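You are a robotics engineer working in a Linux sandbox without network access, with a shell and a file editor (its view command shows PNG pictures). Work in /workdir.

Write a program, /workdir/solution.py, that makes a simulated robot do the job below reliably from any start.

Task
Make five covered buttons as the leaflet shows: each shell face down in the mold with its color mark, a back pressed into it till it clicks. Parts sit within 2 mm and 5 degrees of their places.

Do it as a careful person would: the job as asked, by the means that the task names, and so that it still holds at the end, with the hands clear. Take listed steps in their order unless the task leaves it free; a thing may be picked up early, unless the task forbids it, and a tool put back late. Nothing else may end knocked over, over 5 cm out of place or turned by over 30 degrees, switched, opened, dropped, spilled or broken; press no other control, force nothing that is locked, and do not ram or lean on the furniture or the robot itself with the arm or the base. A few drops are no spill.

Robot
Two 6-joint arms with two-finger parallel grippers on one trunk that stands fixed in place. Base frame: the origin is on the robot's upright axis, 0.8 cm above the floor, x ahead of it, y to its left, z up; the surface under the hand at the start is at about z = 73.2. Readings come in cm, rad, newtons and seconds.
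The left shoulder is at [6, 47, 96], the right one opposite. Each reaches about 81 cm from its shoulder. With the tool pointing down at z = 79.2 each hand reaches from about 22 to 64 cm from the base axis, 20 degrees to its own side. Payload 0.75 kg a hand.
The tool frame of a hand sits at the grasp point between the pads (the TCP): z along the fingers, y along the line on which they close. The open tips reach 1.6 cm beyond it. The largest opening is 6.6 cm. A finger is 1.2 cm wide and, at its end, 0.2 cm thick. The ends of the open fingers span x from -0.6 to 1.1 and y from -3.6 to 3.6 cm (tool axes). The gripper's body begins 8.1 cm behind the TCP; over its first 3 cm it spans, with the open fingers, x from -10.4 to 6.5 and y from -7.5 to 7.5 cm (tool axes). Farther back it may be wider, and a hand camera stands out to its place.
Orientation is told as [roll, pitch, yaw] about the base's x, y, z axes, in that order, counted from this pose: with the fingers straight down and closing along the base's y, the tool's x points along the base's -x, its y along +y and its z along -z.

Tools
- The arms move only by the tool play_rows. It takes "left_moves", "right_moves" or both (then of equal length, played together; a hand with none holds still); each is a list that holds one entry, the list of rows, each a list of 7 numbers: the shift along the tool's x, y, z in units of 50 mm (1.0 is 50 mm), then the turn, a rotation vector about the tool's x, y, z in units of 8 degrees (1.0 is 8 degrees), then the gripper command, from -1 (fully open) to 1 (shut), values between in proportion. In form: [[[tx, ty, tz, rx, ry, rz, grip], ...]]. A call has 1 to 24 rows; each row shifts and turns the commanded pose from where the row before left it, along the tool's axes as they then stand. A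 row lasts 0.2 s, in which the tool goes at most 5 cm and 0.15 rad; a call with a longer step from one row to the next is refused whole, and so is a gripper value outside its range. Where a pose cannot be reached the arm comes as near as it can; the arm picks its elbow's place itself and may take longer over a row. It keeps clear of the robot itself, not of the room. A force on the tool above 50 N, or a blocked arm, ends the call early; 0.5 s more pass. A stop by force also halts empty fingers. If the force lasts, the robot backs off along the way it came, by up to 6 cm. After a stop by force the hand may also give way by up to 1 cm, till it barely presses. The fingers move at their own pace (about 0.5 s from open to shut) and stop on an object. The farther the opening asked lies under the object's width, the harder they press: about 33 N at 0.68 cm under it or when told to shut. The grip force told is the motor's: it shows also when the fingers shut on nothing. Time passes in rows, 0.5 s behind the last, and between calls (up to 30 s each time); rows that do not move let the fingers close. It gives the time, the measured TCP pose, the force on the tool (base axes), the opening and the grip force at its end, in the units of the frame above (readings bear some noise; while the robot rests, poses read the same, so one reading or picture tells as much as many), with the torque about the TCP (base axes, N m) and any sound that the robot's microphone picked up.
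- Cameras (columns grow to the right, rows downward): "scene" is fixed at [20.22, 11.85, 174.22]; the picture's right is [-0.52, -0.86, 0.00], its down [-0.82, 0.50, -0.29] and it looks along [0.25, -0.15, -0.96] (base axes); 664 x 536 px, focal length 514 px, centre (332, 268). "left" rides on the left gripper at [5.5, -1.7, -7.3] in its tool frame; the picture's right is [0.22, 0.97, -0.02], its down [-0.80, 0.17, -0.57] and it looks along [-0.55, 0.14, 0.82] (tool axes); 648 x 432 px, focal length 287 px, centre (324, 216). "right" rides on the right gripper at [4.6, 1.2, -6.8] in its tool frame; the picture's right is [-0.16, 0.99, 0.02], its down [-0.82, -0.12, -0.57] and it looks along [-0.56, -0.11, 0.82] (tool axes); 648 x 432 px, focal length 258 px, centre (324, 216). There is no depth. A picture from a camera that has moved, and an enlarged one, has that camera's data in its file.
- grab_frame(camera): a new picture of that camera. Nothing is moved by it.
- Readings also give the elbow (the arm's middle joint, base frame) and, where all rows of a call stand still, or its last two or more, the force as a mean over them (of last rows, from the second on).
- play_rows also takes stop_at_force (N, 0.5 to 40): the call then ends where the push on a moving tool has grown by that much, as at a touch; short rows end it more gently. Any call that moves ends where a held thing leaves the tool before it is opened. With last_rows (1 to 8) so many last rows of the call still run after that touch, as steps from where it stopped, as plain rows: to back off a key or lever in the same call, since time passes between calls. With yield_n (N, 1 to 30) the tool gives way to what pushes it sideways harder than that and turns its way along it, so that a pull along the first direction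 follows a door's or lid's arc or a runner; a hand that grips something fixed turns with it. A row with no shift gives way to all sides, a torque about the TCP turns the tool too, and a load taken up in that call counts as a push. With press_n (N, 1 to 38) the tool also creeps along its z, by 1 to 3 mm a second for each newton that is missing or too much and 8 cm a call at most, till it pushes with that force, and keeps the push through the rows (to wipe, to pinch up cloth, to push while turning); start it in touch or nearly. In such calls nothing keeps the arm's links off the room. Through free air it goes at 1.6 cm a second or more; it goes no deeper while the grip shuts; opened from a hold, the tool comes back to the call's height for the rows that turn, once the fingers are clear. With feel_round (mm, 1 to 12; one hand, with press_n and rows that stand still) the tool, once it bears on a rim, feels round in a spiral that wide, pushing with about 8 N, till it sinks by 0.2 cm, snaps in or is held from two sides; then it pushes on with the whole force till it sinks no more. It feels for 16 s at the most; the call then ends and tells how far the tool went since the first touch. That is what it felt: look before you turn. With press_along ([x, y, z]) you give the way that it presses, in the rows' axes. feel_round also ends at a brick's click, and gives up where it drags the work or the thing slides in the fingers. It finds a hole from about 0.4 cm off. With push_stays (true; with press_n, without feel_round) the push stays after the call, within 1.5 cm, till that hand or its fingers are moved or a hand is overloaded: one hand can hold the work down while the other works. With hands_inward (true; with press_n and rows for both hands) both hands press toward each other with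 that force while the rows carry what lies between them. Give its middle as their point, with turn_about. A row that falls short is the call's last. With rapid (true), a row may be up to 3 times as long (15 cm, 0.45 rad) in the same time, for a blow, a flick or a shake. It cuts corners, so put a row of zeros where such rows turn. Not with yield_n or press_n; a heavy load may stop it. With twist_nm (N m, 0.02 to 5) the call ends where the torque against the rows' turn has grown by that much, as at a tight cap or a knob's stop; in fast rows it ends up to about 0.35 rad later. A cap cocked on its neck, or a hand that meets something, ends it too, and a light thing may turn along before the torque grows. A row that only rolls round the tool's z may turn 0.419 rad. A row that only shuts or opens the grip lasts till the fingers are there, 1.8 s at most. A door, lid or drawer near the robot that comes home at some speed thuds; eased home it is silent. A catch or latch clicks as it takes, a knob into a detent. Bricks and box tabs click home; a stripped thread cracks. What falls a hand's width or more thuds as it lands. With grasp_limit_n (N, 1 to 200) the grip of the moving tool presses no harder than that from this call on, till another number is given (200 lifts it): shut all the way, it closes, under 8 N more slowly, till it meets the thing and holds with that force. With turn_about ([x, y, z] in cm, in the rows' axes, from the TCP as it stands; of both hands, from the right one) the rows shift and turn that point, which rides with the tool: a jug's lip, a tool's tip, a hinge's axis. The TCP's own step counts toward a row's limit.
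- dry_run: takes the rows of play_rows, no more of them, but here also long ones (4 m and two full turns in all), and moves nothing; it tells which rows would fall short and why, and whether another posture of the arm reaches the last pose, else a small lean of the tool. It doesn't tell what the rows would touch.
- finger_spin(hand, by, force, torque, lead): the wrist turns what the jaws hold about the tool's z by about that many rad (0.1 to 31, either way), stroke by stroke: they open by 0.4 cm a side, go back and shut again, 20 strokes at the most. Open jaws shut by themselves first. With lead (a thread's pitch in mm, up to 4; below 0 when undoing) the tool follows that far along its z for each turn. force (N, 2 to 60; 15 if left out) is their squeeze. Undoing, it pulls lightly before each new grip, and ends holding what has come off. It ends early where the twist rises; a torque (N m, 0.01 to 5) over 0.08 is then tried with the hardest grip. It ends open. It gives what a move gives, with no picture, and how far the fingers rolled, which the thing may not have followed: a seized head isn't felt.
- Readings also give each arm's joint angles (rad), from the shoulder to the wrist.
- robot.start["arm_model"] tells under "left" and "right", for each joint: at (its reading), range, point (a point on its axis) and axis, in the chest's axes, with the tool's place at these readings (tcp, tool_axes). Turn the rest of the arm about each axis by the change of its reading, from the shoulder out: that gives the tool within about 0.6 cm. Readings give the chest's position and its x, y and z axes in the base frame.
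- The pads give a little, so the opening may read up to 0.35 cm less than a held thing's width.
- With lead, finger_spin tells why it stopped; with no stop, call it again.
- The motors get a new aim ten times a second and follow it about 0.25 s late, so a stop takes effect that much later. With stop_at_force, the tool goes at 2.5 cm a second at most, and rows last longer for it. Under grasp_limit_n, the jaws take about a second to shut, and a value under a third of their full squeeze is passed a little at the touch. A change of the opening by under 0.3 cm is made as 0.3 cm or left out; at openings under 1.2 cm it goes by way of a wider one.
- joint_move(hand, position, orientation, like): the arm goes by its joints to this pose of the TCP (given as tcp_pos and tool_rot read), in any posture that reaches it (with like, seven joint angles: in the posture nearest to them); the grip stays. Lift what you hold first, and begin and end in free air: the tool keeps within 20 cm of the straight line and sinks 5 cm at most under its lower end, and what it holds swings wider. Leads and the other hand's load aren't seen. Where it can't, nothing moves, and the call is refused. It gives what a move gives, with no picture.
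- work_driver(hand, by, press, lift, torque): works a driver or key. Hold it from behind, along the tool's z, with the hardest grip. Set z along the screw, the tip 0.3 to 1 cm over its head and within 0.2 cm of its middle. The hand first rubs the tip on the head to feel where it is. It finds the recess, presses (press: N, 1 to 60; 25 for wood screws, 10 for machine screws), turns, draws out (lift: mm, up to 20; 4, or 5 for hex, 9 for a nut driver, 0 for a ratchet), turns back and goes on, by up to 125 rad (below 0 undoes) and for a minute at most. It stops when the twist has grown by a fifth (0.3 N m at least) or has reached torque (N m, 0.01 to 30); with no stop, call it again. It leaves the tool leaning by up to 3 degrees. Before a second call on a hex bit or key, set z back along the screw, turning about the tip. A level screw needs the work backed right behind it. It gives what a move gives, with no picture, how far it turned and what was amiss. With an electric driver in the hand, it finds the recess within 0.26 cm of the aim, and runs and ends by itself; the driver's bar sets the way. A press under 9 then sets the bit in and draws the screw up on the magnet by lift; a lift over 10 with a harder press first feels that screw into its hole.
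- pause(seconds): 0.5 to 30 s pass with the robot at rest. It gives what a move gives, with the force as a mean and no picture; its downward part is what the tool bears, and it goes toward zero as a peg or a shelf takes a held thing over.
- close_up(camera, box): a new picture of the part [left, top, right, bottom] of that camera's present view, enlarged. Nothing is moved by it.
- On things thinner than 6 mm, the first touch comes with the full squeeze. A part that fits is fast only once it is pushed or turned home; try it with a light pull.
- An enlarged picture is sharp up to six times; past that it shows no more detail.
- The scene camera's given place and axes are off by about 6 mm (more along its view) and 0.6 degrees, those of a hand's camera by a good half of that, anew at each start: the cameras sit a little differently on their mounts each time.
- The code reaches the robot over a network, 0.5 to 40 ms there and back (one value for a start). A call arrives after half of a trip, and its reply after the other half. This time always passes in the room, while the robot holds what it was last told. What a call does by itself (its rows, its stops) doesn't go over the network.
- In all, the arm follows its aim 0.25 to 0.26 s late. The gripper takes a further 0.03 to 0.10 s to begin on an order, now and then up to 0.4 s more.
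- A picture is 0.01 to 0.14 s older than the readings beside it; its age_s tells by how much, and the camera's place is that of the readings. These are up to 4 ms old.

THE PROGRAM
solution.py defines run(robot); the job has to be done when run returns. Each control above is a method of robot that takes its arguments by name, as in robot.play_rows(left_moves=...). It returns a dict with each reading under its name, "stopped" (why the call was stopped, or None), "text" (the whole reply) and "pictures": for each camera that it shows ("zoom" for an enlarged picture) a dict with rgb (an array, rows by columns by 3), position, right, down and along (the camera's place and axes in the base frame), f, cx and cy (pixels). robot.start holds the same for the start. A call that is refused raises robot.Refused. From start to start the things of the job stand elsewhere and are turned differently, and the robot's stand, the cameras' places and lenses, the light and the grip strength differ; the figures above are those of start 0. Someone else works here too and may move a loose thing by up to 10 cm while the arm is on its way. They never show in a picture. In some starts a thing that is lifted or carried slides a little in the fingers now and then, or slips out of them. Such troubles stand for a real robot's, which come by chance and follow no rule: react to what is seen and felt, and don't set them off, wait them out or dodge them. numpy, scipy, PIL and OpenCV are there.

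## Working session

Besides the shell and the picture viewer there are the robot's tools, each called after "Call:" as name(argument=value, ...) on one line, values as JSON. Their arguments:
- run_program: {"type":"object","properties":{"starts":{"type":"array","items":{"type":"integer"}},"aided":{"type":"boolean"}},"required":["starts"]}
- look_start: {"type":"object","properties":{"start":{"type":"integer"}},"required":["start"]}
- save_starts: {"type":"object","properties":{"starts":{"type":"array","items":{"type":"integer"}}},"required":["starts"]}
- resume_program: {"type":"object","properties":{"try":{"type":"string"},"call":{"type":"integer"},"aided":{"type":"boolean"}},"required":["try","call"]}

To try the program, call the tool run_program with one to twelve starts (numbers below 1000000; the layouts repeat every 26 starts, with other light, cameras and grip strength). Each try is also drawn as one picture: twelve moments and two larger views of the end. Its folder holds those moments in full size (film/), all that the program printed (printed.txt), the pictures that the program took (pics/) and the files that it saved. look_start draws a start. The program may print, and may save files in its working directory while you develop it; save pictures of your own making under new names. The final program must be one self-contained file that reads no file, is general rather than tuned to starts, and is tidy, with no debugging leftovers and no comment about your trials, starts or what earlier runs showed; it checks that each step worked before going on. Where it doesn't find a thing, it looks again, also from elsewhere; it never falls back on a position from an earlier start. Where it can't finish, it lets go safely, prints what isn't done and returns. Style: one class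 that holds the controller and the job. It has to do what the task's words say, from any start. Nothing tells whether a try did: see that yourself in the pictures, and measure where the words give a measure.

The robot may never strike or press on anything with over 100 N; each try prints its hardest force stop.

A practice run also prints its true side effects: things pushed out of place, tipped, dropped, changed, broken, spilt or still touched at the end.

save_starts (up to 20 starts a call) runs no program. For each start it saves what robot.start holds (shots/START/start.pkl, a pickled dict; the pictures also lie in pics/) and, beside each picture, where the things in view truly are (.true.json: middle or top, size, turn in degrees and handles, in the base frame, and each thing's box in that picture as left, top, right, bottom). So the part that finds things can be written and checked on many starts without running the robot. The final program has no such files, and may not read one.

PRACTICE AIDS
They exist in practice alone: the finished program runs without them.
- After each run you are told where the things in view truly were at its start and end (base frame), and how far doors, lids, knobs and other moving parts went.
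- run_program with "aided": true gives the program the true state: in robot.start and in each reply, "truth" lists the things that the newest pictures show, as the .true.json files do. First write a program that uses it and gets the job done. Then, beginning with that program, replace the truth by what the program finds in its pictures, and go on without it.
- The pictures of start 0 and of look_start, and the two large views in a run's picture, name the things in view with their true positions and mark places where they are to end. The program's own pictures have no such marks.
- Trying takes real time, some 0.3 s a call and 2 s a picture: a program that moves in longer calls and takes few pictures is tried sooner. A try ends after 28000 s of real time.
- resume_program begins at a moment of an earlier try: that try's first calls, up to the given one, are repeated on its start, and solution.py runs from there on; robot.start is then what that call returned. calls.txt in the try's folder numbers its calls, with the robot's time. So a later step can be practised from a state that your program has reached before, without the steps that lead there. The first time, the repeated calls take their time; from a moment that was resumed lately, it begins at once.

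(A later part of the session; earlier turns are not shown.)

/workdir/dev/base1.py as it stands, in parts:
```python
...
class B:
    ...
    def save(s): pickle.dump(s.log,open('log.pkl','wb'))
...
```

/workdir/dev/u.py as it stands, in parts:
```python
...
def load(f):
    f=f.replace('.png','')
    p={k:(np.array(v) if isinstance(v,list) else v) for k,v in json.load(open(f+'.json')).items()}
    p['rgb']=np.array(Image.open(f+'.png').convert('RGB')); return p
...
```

Call:
run_program(starts=[232,233,234,235,236,237,238,239,240,241,242,243])

```text
start 232: the program ran to its end; ended at 461 s after 469 calls; force stops 0; side effects: none; picture: runs/048_start232/film.png
truly, at the start (base frame, cm): mold block middle [45.8, -7.6, 75.5], turned -84.0 degrees; button shell middle [48.7, 21.1, 76.2], turned -84.0 degrees; button shell middle [41.5, 12.4, 76.2], turned -84.0 degrees; button shell middle [56.9, 17.2, 76.2], turned -84.0 degrees; button shell middle [40.7, 20.3, 76.2], turned -84.0 degrees; button shell middle [49.5, 13.2, 76.2], turned -84.0 degrees; small button back middle [55.3, -40.7, 75.6], turned 28.0 degrees; medium button back middle [64.6, -37.2, 75.6], turned 133.0 degrees; large button back middle [42.4, -42.2, 75.6], turned 90.0 degrees; medium button back middle [40.4, -31.7, 75.5], turned 149.0 degrees; small button back middle [39.7, -25.0, 75.3], turned 59.0 degrees; shell board middle [48.5, 19.3, 74.8], turned -84.0 degrees; backs board middle [54.0, -33.4, 74.5], turned -84.0 degrees
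truly, at the end (base frame, cm): mold block middle [45.7, -7.7, 75.5], turned -84.0 degrees; button shell middle [45.4, 4.0, 76.9], turned -106.0 degrees; button shell middle [45.9, -1.1, 76.9], turned -112.0 degrees; button shell middle [46.5, -7.6, 76.9], turned -49.0 degrees; button shell middle [47.2, -14.1, 76.9], turned -130.0 degrees; button shell middle [47.7, -19.3, 76.9], turned -150.0 degrees; small button back middle [47.7, -19.3, 77.8], turned 96.0 degrees; medium button back middle [47.2, -14.1, 77.8], turned -85.0 degrees; large button back middle [46.5, -7.6, 77.8], turned 96.0 degrees; medium button back middle [45.9, -1.1, 77.8], turned 96.0 degrees; small button back middle [45.4, 4.0, 77.8], turned 96.0 degrees; folded yellow t-shirt middle [44.0, 48.0, 77.1], turned -83.0 degrees; folded yellow t-shirt middle [45.0, 48.5, 75.0], turned -85.0 degrees; shell board middle [48.5, 19.3, 74.8], turned -84.0 degrees; backs board middle [54.1, -33.4, 74.5], turned -84.0 degrees
All five buttons are made.

start 233: the program ran to its end; ended at 453 s after 444 calls; force stops 0; side effects: none; picture: runs/048_start233/film.png
truly, at the start (base frame, cm): mold block middle [45.9, 1.8, 76.1], turned -80.0 degrees; button shell middle [46.7, 30.7, 76.9], turned -80.0 degrees; button shell middle [40.4, 21.2, 76.9], turned -80.0 degrees; button shell middle [54.9, 27.1, 76.9], turned -80.0 degrees; button shell middle [39.0, 29.3, 76.9], turned -80.0 degrees; button shell middle [48.1, 22.6, 76.9], turned -80.0 degrees; small button back middle [43.7, -34.8, 75.3], turned -127.0 degrees; medium button back middle [51.5, -32.8, 76.2], turned 3.0 degrees; large button back middle [65.9, -28.8, 76.2], turned -56.0 degrees; medium button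 back middle [49.6, -22.2, 76.2], turned -60.0 degrees; small button back middle [40.7, -16.0, 75.3], turned -125.0 degrees; shell board middle [46.6, 28.8, 75.5], turned -80.0 degrees; backs board middle [58.6, -25.3, 75.1], turned -70.0 degrees; button leaflet middle [79.4, 7.7, 88.5], turned -80.0 degrees
truly, at the end (base frame, cm): mold block middle [45.8, 1.8, 76.1], turned -80.0 degrees; button shell middle [44.7, 12.4, 77.3], turned -97.0 degrees; button shell middle [45.5, 7.8, 77.3], turned -98.0 degrees; button shell middle [46.6, 1.9, 77.3], turned -86.0 degrees; button shell middle [47.6, -4.0, 77.3], turned -165.0 degrees; button shell middle [48.5, -8.6, 77.3], turned 168.0 degrees; small button back middle [48.5, -8.6, 78.1], turned -80.0 degrees; medium button back middle [47.6, -4.0, 78.1], turned 100.0 degrees; large button back middle [46.6, 1.9, 78.1], turned 102.0 degrees; medium button back middle [45.5, 7.8, 78.1], turned -82.0 degrees; small button back middle [44.7, 12.4, 78.1], turned -80.0 degrees; shell board middle [46.6, 28.8, 75.5], turned -80.0 degrees; folded yellow t-shirt middle [40.1, 57.1, 77.8], turned -79.0 degrees; folded yellow t-shirt middle [41.0, 57.7, 75.7], turned -81.0 degrees; backs board middle [58.6, -25.3, 75.1], turned -70.0 degrees
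Trying again: the left arm did not get there: stopped in row 8 (left hand): the held thing left the tool; the commanded pose is now the measured one
Trying again: a large shell slipped out of the fingers
All five buttons are made.

start 234: the program ran to its end; ended at 469 s after 456 calls; force stops 0; side effects: none; picture: runs/048_start234/film.png
truly, at the start (base frame, cm): mold block middle [45.6, 4.1, 74.6], turned -76.0 degrees; button shell middle [44.6, 33.1, 75.3], turned -76.0 degrees; button shell middle [38.3, 22.8, 75.3], turned -76.0 degrees; button shell middle [53.7, 30.1, 75.3], turned -76.0 degrees; button shell middle [36.3, 31.1, 75.3], turned -76.0 degrees; button shell middle [46.6, 24.8, 75.3], turned -76.0 degrees; small button back middle [65.1, -27.9, 74.8], turned -143.0 degrees; medium button back middle [62.0, -24.3, 74.8], turned -79.0 degrees; large button back middle [44.4, -16.2, 74.8], turned 115.0 degrees; medium button back middle [44.9, -28.8, 73.8], turned -119.0 degrees; small button back middle [54.5, -30.2, 74.8], turned -58.0 degrees; shell board middle [44.6, 31.1, 74.0], turned -76.0 degrees; backs board middle [57.3, -20.3, 73.7], turned -76.0 degrees
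truly, at the end (base frame, cm): mold block middle [45.6, 4.1, 74.6], turned -76.0 degrees; button shell middle [43.7, 15.1, 75.9], turned -82.0 degrees; button shell middle [44.8, 10.3, 75.9], turned -91.0 degrees; button shell middle [46.4, 4.3, 75.9], turned -95.0 degrees; button shell middle [47.8, -1.8, 75.9], turned 2.0 degrees; button shell middle [49.1, -6.5, 75.9], turned 8.0 degrees; small button back middle [49.1, -6.5, 76.8], turned -76.0 degrees; medium button back middle [44.8, 10.3, 76.8], turned -77.0 degrees; large button back middle [46.4, 4.3, 76.8], turned -77.0 degrees; medium button back middle [47.8, -1.8, 76.8], turned 104.0 degrees; small button back middle [43.7, 15.1, 76.8], turned 104.0 degrees; shell board middle [44.6, 31.1, 74.0], turned -76.0 degrees; folded yellow t-shirt middle [36.3, 59.0, 76.3], turned -75.0 degrees; backs board middle [57.3, -20.3, 73.7], turned -76.0 degrees
All five buttons are made.

start 235: the program ran to its end; ended at 518 s after 532 calls; force stops 0; side effects: none; picture: runs/048_start235/film.png
truly, at the start (base frame, cm): mold block middle [48.9, -3.1, 75.6], turned -100.0 degrees; button shell middle [59.6, 23.8, 76.3], turned -100.0 degrees; button shell middle [49.4, 17.3, 76.3], turned -100.0 degrees; button shell middle [67.2, 17.5, 76.3], turned -100.0 degrees; button shell middle [50.8, 25.3, 76.3], turned -100.0 degrees; button shell middle [58.2, 15.7, 76.3], turned -100.0 degrees; small button back middle [37.3, -33.4, 75.7], turned 42.0 degrees; medium button back middle [40.7, -35.5, 75.7], turned 55.0 degrees; large button back middle [56.0, -38.1, 75.7], turned 73.0 degrees; medium button back middle [40.1, -21.4, 75.7], turned 86.0 degrees; small button back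 middle [39.5, -25.3, 75.7], turned 129.0 degrees; backs board middle [49.3, -30.1, 74.6], turned -99.0 degrees; folded yellow t-shirt middle [62.4, 50.9, 77.2], turned -99.0 degrees; folded yellow t-shirt middle [63.5, 51.1, 75.1], turned -101.0 degrees; button leaflet middle [80.3, -10.8, 87.3], turned -102.0 degrees; napkin middle [74.2, -50.8, 76.3], its own corners [[66.3, -50.5, 74.2], [73.4, -42.1, 74.2], [72.7, -49.6, 82.0], [73.1, -63.1, 74.2]], 23% lying open
truly, at the end (base frame, cm): mold block middle [48.9, -3.1, 75.6], turned -100.0 degrees; button shell middle [51.7, 7.8, 76.9], turned -121.0 degrees; button shell middle [50.8, 2.9, 76.9], turned -101.0 degrees; button shell middle [49.7, -3.3, 76.9], turned -134.0 degrees; button shell middle [48.6, -9.4, 76.9], turned -161.0 degrees; button shell middle [47.7, -14.4, 76.9], turned -166.0 degrees; small button back middle [47.7, -14.4, 77.7], turned 80.0 degrees; medium button back middle [48.6, -9.4, 77.7], turned 78.0 degrees; large button back middle [49.7, -3.3, 77.7], turned 80.0 degrees; medium button back middle [50.8, 2.9, 77.7], turned -102.0 degrees; small button back middle [51.7, 7.8, 77.7], turned -99.0 degrees; backs board middle [49.3, -30.1, 74.6], turned -99.0 degrees; shell board middle [58.9, 22.0, 74.9], turned -100.0 degrees; folded yellow t-shirt middle [62.4, 50.9, 77.2], turned -99.0 degrees; folded yellow t-shirt middle [63.5, 51.1, 75.1], turned -101.0 degrees
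All five buttons are made.

start 236: the program ran to its end; ended at 485 s after 474 calls; force stops 0; side effects: none; picture: runs/048_start236/film.png
truly, at the start (base frame, cm): mold block middle [49.3, 1.7, 76.1], turned -97.0 degrees; button shell middle [58.4, 29.3, 76.6], turned -97.0 degrees; button shell middle [49.1, 21.7, 76.6], turned -97.0 degrees; button shell middle [65.7, 23.3, 76.6], turned -97.0 degrees; button shell middle [50.1, 30.2, 76.6], turned -97.0 degrees; button shell middle [57.4, 20.8, 76.6], turned -97.0 degrees; small button back middle [55.6, -35.3, 76.2], turned -76.0 degrees; medium button back middle [37.6, -28.0, 75.2], turned 164.0 degrees; large button back middle [61.4, -24.7, 76.2], turned -117.0 degrees; medium button back middle [43.4, -32.6, 76.2], turned -5.0 degrees; small button back middle [53.0, -27.8, 76.2], turned -132.0 degrees; folded yellow t-shirt middle [59.6, 56.4, 77.7], turned -95.0 degrees; folded yellow t-shirt middle [60.6, 56.7, 75.5], turned -98.0 degrees
truly, at the end (base frame, cm): mold block middle [49.3, 1.7, 76.1], turned -97.0 degrees; button shell middle [51.4, 13.2, 77.4], turned -112.0 degrees; button shell middle [50.8, 8.0, 77.4], turned -95.0 degrees; button shell middle [50.1, 1.6, 77.4], turned -118.0 degrees; button shell middle [49.4, -4.8, 77.4], turned -38.0 degrees; button shell middle [48.8, -9.9, 77.4], turned -40.0 degrees; small button back middle [48.8, -9.9, 78.3], turned -96.0 degrees; medium button back middle [50.8, 8.0, 78.3], turned -96.0 degrees; large button back middle [50.1, 1.6, 78.3], turned -97.0 degrees; medium button back middle [49.4, -4.8, 78.3], turned 83.0 degrees; small button back middle [51.4, 13.2, 78.3], turned -96.0 degrees; backs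 board middle [53.0, -25.9, 75.0], turned -102.0 degrees; shell board middle [57.8, 27.4, 75.3], turned -97.0 degrees; folded yellow t-shirt middle [59.6, 56.4, 77.7], turned -95.0 degrees
Trying again: a small back is not where it was
All five buttons are made.

start 237: the program ran to its end; ended at 503 s after 498 calls; force stops 0; side effects: none; picture: runs/048_start237/film.png
truly, at the start (base frame, cm): mold block middle [44.3, 3.9, 74.6], turned -82.0 degrees; button shell middle [46.4, 32.6, 75.3], turned -82.0 degrees; button shell middle [39.7, 24.2, 75.3], turned -82.0 degrees; button shell middle [54.3, 29.1, 75.3], turned -82.0 degrees; button shell middle [38.7, 31.6, 75.3], turned -82.0 degrees; button shell middle [47.4, 25.2, 75.3], turned -82.0 degrees; small button back middle [66.2, -17.0, 74.7], turned -67.0 degrees; medium button back middle [49.9, -30.1, 74.7], turned 116.0 degrees; large button back middle [62.2, -25.6, 74.7], turned -38.0 degrees; medium button back middle [41.9, -31.8, 74.5], turned 123.0 degrees; small button back middle [55.9, -28.7, 74.7], turned 131.0 degrees; backs board middle [53.9, -21.8, 73.6], turned -89.0 degrees; shell board middle [46.3, 30.9, 73.9], turned -82.0 degrees
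truly, at the end (base frame, cm): mold block middle [44.3, 3.9, 74.6], turned -82.0 degrees; button shell middle [43.6, 15.2, 75.9], turned -102.0 degrees; button shell middle [44.3, 10.2, 75.9], turned -77.0 degrees; button shell middle [45.1, 4.0, 75.9], turned -115.0 degrees; button shell middle [45.9, -2.1, 75.9], turned 175.0 degrees; button shell middle [46.6, -7.2, 75.9], turned 152.0 degrees; small button back middle [43.6, 15.2, 76.7], turned -82.0 degrees; medium button back middle [44.3, 10.2, 76.7], turned -82.0 degrees; large button back middle [45.1, 4.0, 76.7], turned 97.0 degrees; medium button back middle [45.9, -2.1, 76.7], turned -82.0 degrees; small button back middle [46.6, -7.2, 76.7], turned -83.0 degrees; shell board middle [46.3, 30.9, 73.9], turned -82.0 degrees; folded yellow t-shirt middle [41.0, 59.5, 76.2], turned -81.0 degrees; folded yellow t-shirt middle [41.9, 60.0, 74.1], turned -84.0 degrees; backs board middle [53.8, -21.8, 73.6], turned -89.0 degrees
All five buttons are made.

start 238: the program ran to its end; ended at 494 s after 500 calls; force stops 0; side effects: none; picture: runs/048_start238/film.png
truly, at the start (base frame, cm): mold block middle [46.0, 7.0, 76.1], turned -77.0 degrees; button shell middle [45.2, 36.0, 76.9], turned -77.0 degrees; button shell middle [39.4, 25.8, 76.9], turned -77.0 degrees; button shell middle [53.9, 32.7, 76.9], turned -77.0 degrees; button shell middle [37.4, 34.2, 76.9], turned -77.0 degrees; button shell middle [47.2, 27.6, 76.9], turned -77.0 degrees; small button back middle [50.5, -23.0, 76.3], turned 75.0 degrees; medium button back middle [46.8, -15.7, 76.3], turned -76.0 degrees; large button back middle [63.9, -25.5, 76.3], turned -22.0 degrees; medium button back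 middle [45.2, -26.9, 75.3], turned -180.0 degrees; small button back middle [58.8, -22.3, 76.3], turned 149.0 degrees; shell board middle [45.3, 34.1, 75.5], turned -77.0 degrees; backs board middle [60.0, -20.6, 75.1], turned -76.0 degrees; button leaflet middle [79.2, 12.2, 88.2], turned -77.0 degrees
truly, at the end (base frame, cm): mold block middle [46.0, 7.0, 76.1], turned -77.0 degrees; button shell middle [44.3, 18.2, 77.4], turned -94.0 degrees; button shell middle [45.3, 13.3, 77.4], turned -76.0 degrees; button shell middle [46.8, 7.2, 77.4], turned -110.0 degrees; button shell middle [48.2, 1.1, 77.4], turned -161.0 degrees; button shell middle [49.3, -3.8, 77.4], turned -171.0 degrees; small button back middle [44.3, 18.2, 78.3], turned 103.0 degrees; medium button back middle [45.3, 13.3, 78.3], turned -77.0 degrees; large button back middle [46.8, 7.2, 78.3], turned 103.0 degrees; medium button back middle [48.2, 1.1, 78.3], turned 104.0 degrees; small button back middle [49.3, -3.8, 78.3], turned -77.0 degrees; shell board middle [45.3, 34.1, 75.5], turned -77.0 degrees; folded yellow t-shirt middle [37.2, 62.0, 77.8], turned -76.0 degrees; folded yellow t-shirt middle [38.1, 62.6, 75.6], turned -78.0 degrees; backs board middle [60.0, -20.6, 75.1], turned -76.0 degrees
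All five buttons are made.

start 239: the program ran to its end; ended at 482 s after 492 calls; force stops 0; side effects: none; picture: runs/048_start239/film.png
truly, at the start (base frame, cm): mold block middle [45.0, 7.4, 75.2], turned -76.0 degrees; button shell middle [44.0, 36.3, 76.1], turned -76.0 degrees; button shell middle [37.9, 26.5, 76.1], turned -76.0 degrees; button shell middle [52.7, 33.5, 76.1], turned -76.0 degrees; button shell middle [36.0, 34.3, 76.1], turned -76.0 degrees; button shell middle [45.9, 28.5, 76.1], turned -76.0 degrees; small button back middle [64.2, -23.3, 75.5], turned 97.0 degrees; medium button back middle [57.1, -26.3, 75.5], turned -103.0 degrees; large button back middle [65.1, -13.4, 75.5], turned -83.0 degrees; medium button back middle [43.3, -19.0, 74.5], turned -63.0 degrees; small button back middle [44.5, -25.7, 74.5], turned -74.0 degrees; backs board middle [58.9, -19.1, 74.4], turned -68.0 degrees; shell board middle [44.0, 34.5, 74.7], turned -76.0 degrees
truly, at the end (base frame, cm): mold block middle [45.0, 7.4, 75.2], turned -76.0 degrees; button shell middle [43.2, 17.8, 76.5], turned -95.0 degrees; button shell middle [44.3, 13.3, 76.5], turned -93.0 degrees; button shell middle [45.7, 7.6, 76.5], turned -131.0 degrees; button shell middle [47.2, 1.9, 76.5], turned -41.0 degrees; button shell middle [48.2, -2.7, 76.5], turned -136.0 degrees; small button back middle [48.2, -2.7, 77.3], turned 105.0 degrees; medium button back middle [47.2, 1.9, 77.3], turned -75.0 degrees; large button back middle [45.7, 7.6, 77.3], turned -77.0 degrees; medium button back middle [44.3, 13.3, 77.3], turned -77.0 degrees; small button back middle [43.2, 17.8, 77.3], turned -76.0 degrees; shell board middle [44.0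, 34.5, 74.7], turned -76.0 degrees; folded yellow t-shirt middle [35.6, 62.3, 77.0], turned -75.0 degrees; folded yellow t-shirt middle [36.5, 62.9, 74.9], turned -78.0 degrees; backs board middle [58.9, -19.1, 74.4], turned -68.0 degrees
All five buttons are made.

start 240: the program ran to its end; ended at 405 s after 418 calls; force stops 0; side effects: none; picture: runs/048_start240/film.png
truly, at the start (base frame, cm): mold block middle [46.8, -2.1, 76.4], turned -88.0 degrees; button shell middle [51.4, 26.5, 76.9], turned -88.0 degrees; button shell middle [43.0, 17.8, 76.9], turned -88.0 degrees; button shell middle [60.1, 21.9, 76.9], turned -88.0 degrees; button shell middle [42.6, 26.1, 76.9], turned -88.0 degrees; button shell middle [51.8, 18.2, 76.9], turned -88.0 degrees; small button back middle [42.6, -32.6, 76.5], turned -17.0 degrees; medium button back middle [57.3, -35.8, 76.5], turned -78.0 degrees; large button back middle [61.4, -25.1, 76.5], turned -103.0 degrees; medium button back middle [52.7, -37.5, 76.5], turned -170.0 degrees; small button back middle [44.7, -40.2, 75.5], turned 169.0 degrees; backs board middle [53.4, -28.4, 75.3], turned -88.0 degrees; shell board middle [51.1, 24.6, 75.6], turned -88.0 degrees
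truly, at the end (base frame, cm): mold block middle [46.8, -2.1, 76.4], turned -88.0 degrees; button shell middle [47.1, 9.8, 77.8], turned -110.0 degrees; button shell middle [47.3, 4.5, 77.8], turned -86.0 degrees; button shell middle [47.5, -2.2, 77.8], turned -116.0 degrees; button shell middle [47.9, -8.7, 77.8], turned 138.0 degrees; button shell middle [48.1, -14.0, 77.8], turned -140.0 degrees; small button back middle [47.1, 9.8, 78.7], turned 92.0 degrees; medium button back middle [47.3, 4.5, 78.7], turned -88.0 degrees; large button back middle [47.5, -2.2, 78.7], turned -88.0 degrees; medium button back middle [47.9, -8.7, 78.7], turned -88.0 degrees; small button back middle [48.1, -14.0, 78.7], turned -89.0 degrees; shell board middle [51.1, 24.6, 75.6], turned -88.0 degrees; backs board middle [53.4, -28.4, 75.3], turned -88.0 degrees
All five buttons are made.

start 241: the program ran to its end; ended at 520 s after 531 calls; force stops 0; side effects: none; picture: runs/048_start241/film.png
truly, at the start (base frame, cm): mold block middle [54.1, 0.1, 74.6], turned -88.0 degrees; button shell middle [58.8, 28.7, 75.2], turned -88.0 degrees; button shell middle [50.7, 20.0, 75.2], turned -88.0 degrees; button shell middle [67.0, 24.1, 75.2], turned -88.0 degrees; button shell middle [50.4, 28.3, 75.2], turned -88.0 degrees; button shell middle [59.2, 20.4, 75.2], turned -88.0 degrees; small button back middle [55.9, -33.4, 74.8], turned -138.0 degrees; medium button back middle [74.9, -29.0, 73.8], turned -34.0 degrees; large button back middle [49.7, -35.9, 74.8], turned 167.0 degrees; medium button back middle [48.7, -27.3, 74.6], turned 101.0 degrees; small button back middle [46.7, -19.6, 73.8], turned -159.0 degrees; shell board middle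 [58.5, 26.8, 73.9], turned -88.0 degrees; backs board middle [60.8, -26.1, 73.7], turned -88.0 degrees
truly, at the end (base frame, cm): mold block middle [54.1, 0.1, 74.6], turned -87.0 degrees; button shell middle [54.5, 10.6, 75.8], turned -100.0 degrees; button shell middle [54.6, 5.9, 75.8], turned -116.0 degrees; button shell middle [54.9, 0.2, 75.8], turned -105.0 degrees; button shell middle [55.2, -5.6, 75.8], turned 164.0 degrees; button shell middle [55.4, -10.3, 75.8], turned -147.0 degrees; small button back middle [55.4, -10.3, 76.6], turned -87.0 degrees; medium button back middle [55.2, -5.6, 76.6], turned 93.0 degrees; large button back middle [54.9, 0.2, 76.6], turned -88.0 degrees; medium button back middle [54.6, 5.9, 76.6], turned 94.0 degrees; small button back middle [54.5, 10.6, 76.6], turned -87.0 degrees; shell board middle [58.5, 26.8, 73.9], turned -88.0 degrees; folded yellow t-shirt middle [55.7, 55.8, 76.3], turned -86.0 degrees; backs board middle [60.8, -26.1, 73.7], turned -88.0 degrees; folded yellow t-shirt middle [56.7, 56.2, 74.2], turned -89.0 degrees
All five buttons are made.

start 242: the program ran to its end; ended at 435 s after 438 calls; force stops 0; side effects: none; picture: runs/048_start242/film.png
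truly, at the start (base frame, cm): mold block middle [47.8, -7.4, 76.4], turned -104.0 degrees; button shell middle [60.3, 18.7, 77.1], turned -104.0 degrees; button shell middle [49.7, 12.8, 77.1], turned -104.0 degrees; button shell middle [67.4, 11.9, 77.1], turned -104.0 degrees; button shell middle [51.7, 20.9, 77.1], turned -104.0 degrees; button shell middle [58.3, 10.7, 77.1], turned -104.0 degrees; small button back middle [31.4, -39.1, 75.5], turned 30.0 degrees; medium button back middle [38.1, -32.8, 76.5], turned 159.0 degrees; large button back middle [56.7, -35.3, 76.5], turned -125.0 degrees; medium button back middle [37.8, -43.9, 75.5], turned -107.0 degrees; small button back middle [48.5, -42.3, 76.5], turned 160.0 degrees; backs board middle [48.3, -35.4, 75.4], turned -110.0 degrees; napkin middle [69.7, -56.7, 77.1], its own corners [[61.9, -55.9, 74.9], [69.5, -47.9, 74.9], [68.3, -55.4, 82.8], [67.7, -68.9, 74.9]], 23% lying open
truly, at the end (base frame, cm): mold block middle [47.8, -7.4, 76.4], turned -104.0 degrees; button shell middle [51.3, 3.5, 77.7], turned -104.0 degrees; button shell middle [50.1, -1.4, 77.7], turned -102.0 degrees; button shell middle [48.6, -7.6, 77.7], turned -138.0 degrees; button shell middle [47.1, -13.7, 77.7], turned -159.0 degrees; button shell middle [45.9, -18.6, 77.7], turned -171.0 degrees; small button back middle [45.9, -18.6, 78.5], turned 76.0 degrees; medium button back middle [50.1, -1.4, 78.5], turned 76.0 degrees; large button back middle [48.6, -7.6, 78.5], turned -103.0 degrees; medium button back middle [47.1, -13.7, 78.5], turned -104.0 degrees; small button back middle [51.3, 3.5, 78.5], turned 76.0 degrees; backs board middle [48.3, -35.4, 75.4], turned -110.0 degrees; shell board middle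 [59.5, 17.0, 75.7], turned -104.0 degrees; folded yellow t-shirt middle [65.0, 45.6, 78.0], turned -103.0 degrees; folded yellow t-shirt middle [66.1, 45.7, 75.9], turned -105.0 degrees
All five buttons are made.

start 243: the program ran to its end; ended at 434 s after 452 calls; force stops 0; side effects: none; picture: runs/048_start243/film.png
truly, at the start (base frame, cm): mold block middle [49.8, -8.4, 75.5], turned -96.0 degrees; button shell middle [58.1, 19.2, 76.1], turned -130.0 degrees; button shell middle [49.1, 12.6, 76.1], turned -96.0 degrees; button shell middle [66.9, 13.5, 76.1], turned -96.0 degrees; button shell middle [49.9, 20.0, 76.1], turned -96.0 degrees; button shell middle [58.0, 11.5, 76.1], turned -96.0 degrees; small button back middle [56.6, -43.1, 75.6], turned 44.0 degrees; medium button back middle [42.4, -43.2, 75.6], turned -79.0 degrees; large button back middle [47.3, -43.5, 75.6], turned -79.0 degrees; medium button back middle [45.3, -30.4, 75.6], turned -85.0 degrees; small button back middle [40.0, -28.6, 74.7], turned -163.0 degrees; shell board middle [58.2, 17.3, 74.9], turned -96.0 degrees; backs board middle [52.1, -37.1, 74.6], turned -95.0 degrees
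truly, at the end (base frame, cm): mold block middle [49.8, -8.4, 75.5], turned -96.0 degrees; button shell middle [51.7, 1.9, 76.7], turned -133.0 degrees; button shell middle [51.2, -2.7, 76.7], turned -137.0 degrees; button shell middle [50.5, -8.6, 76.7], turned -121.0 degrees; button shell middle [49.8, -14.3, 76.7], turned -156.0 degrees; button shell middle [49.4, -18.9, 76.7], turned -164.0 degrees; small button back middle [49.4, -18.9, 77.5], turned 83.0 degrees; medium button back middle [49.8, -14.3, 77.5], turned 83.0 degrees; large button back middle [50.5, -8.6, 77.5], turned 84.0 degrees; medium button back middle [51.2, -2.7, 77.5], turned -98.0 degrees; small button back middle [51.7, 1.9, 77.5], turned 84.0 degrees; backs board middle [52.1, -37.1, 74.6], turned -95.0 degrees; folded yellow t-shirt middle [60.0, 46.4, 77.2], turned -95.0 degrees; shell board middle [58.2, 17.3, 74.9], turned -96.0 degrees; folded yellow t-shirt middle [61.0, 46.7, 75.1], turned -98.0 degrees
All five buttons are made.
```

```bash
cd /workdir && python3 - <<'E'
import glob,json,numpy as np
from PIL import Image, ImageDraw
B={232:(45.7,-7.7),233:(45.8,1.8),234:(45.6,4.1),235:(48.9,-3.1),236:(49.3,1.7),237:(44.3,3.9),238:(46,7),239:(45,7.4),240:(46.8,-2.1),241:(54.1,.1),242:(47.8,-7.4),243:(49.8,-8.4)}
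W=Image.new('RGB',(4*350,3*350))
for i,(s,(x,y)) in enumerate(B.items()):
    d=f'runs/048_start{s}'; im=Image.open(sorted(glob.glob(d+'/film/*.png'))[-1]).convert('RGB'); j=json.load(open(d+'/pics/000_scene.json'))
    p=np.array([x,y,77])-j['position']; k=im.width/(2*j['cx']); u=k*(j['cx']+j['f']*(p@j['right'])/(p@j['along'])); v=k*(j['cy']+j['f']*(p@j['down'])/(p@j['along'])); r=85*k
    c=im.crop((int(u-r),int(v-r),int(u+r),int(v+r))).resize((350,350),Image.LANCZOS); ImageDraw.Draw(c).text((4,4),str(s),fill='yellow'); W.paste(c,(i%4*350,i//4*350))
W.save('/tmp/m.png')
E
cmp solution.py runs/048_start243/solution.py && echo same
```

```text
same
```

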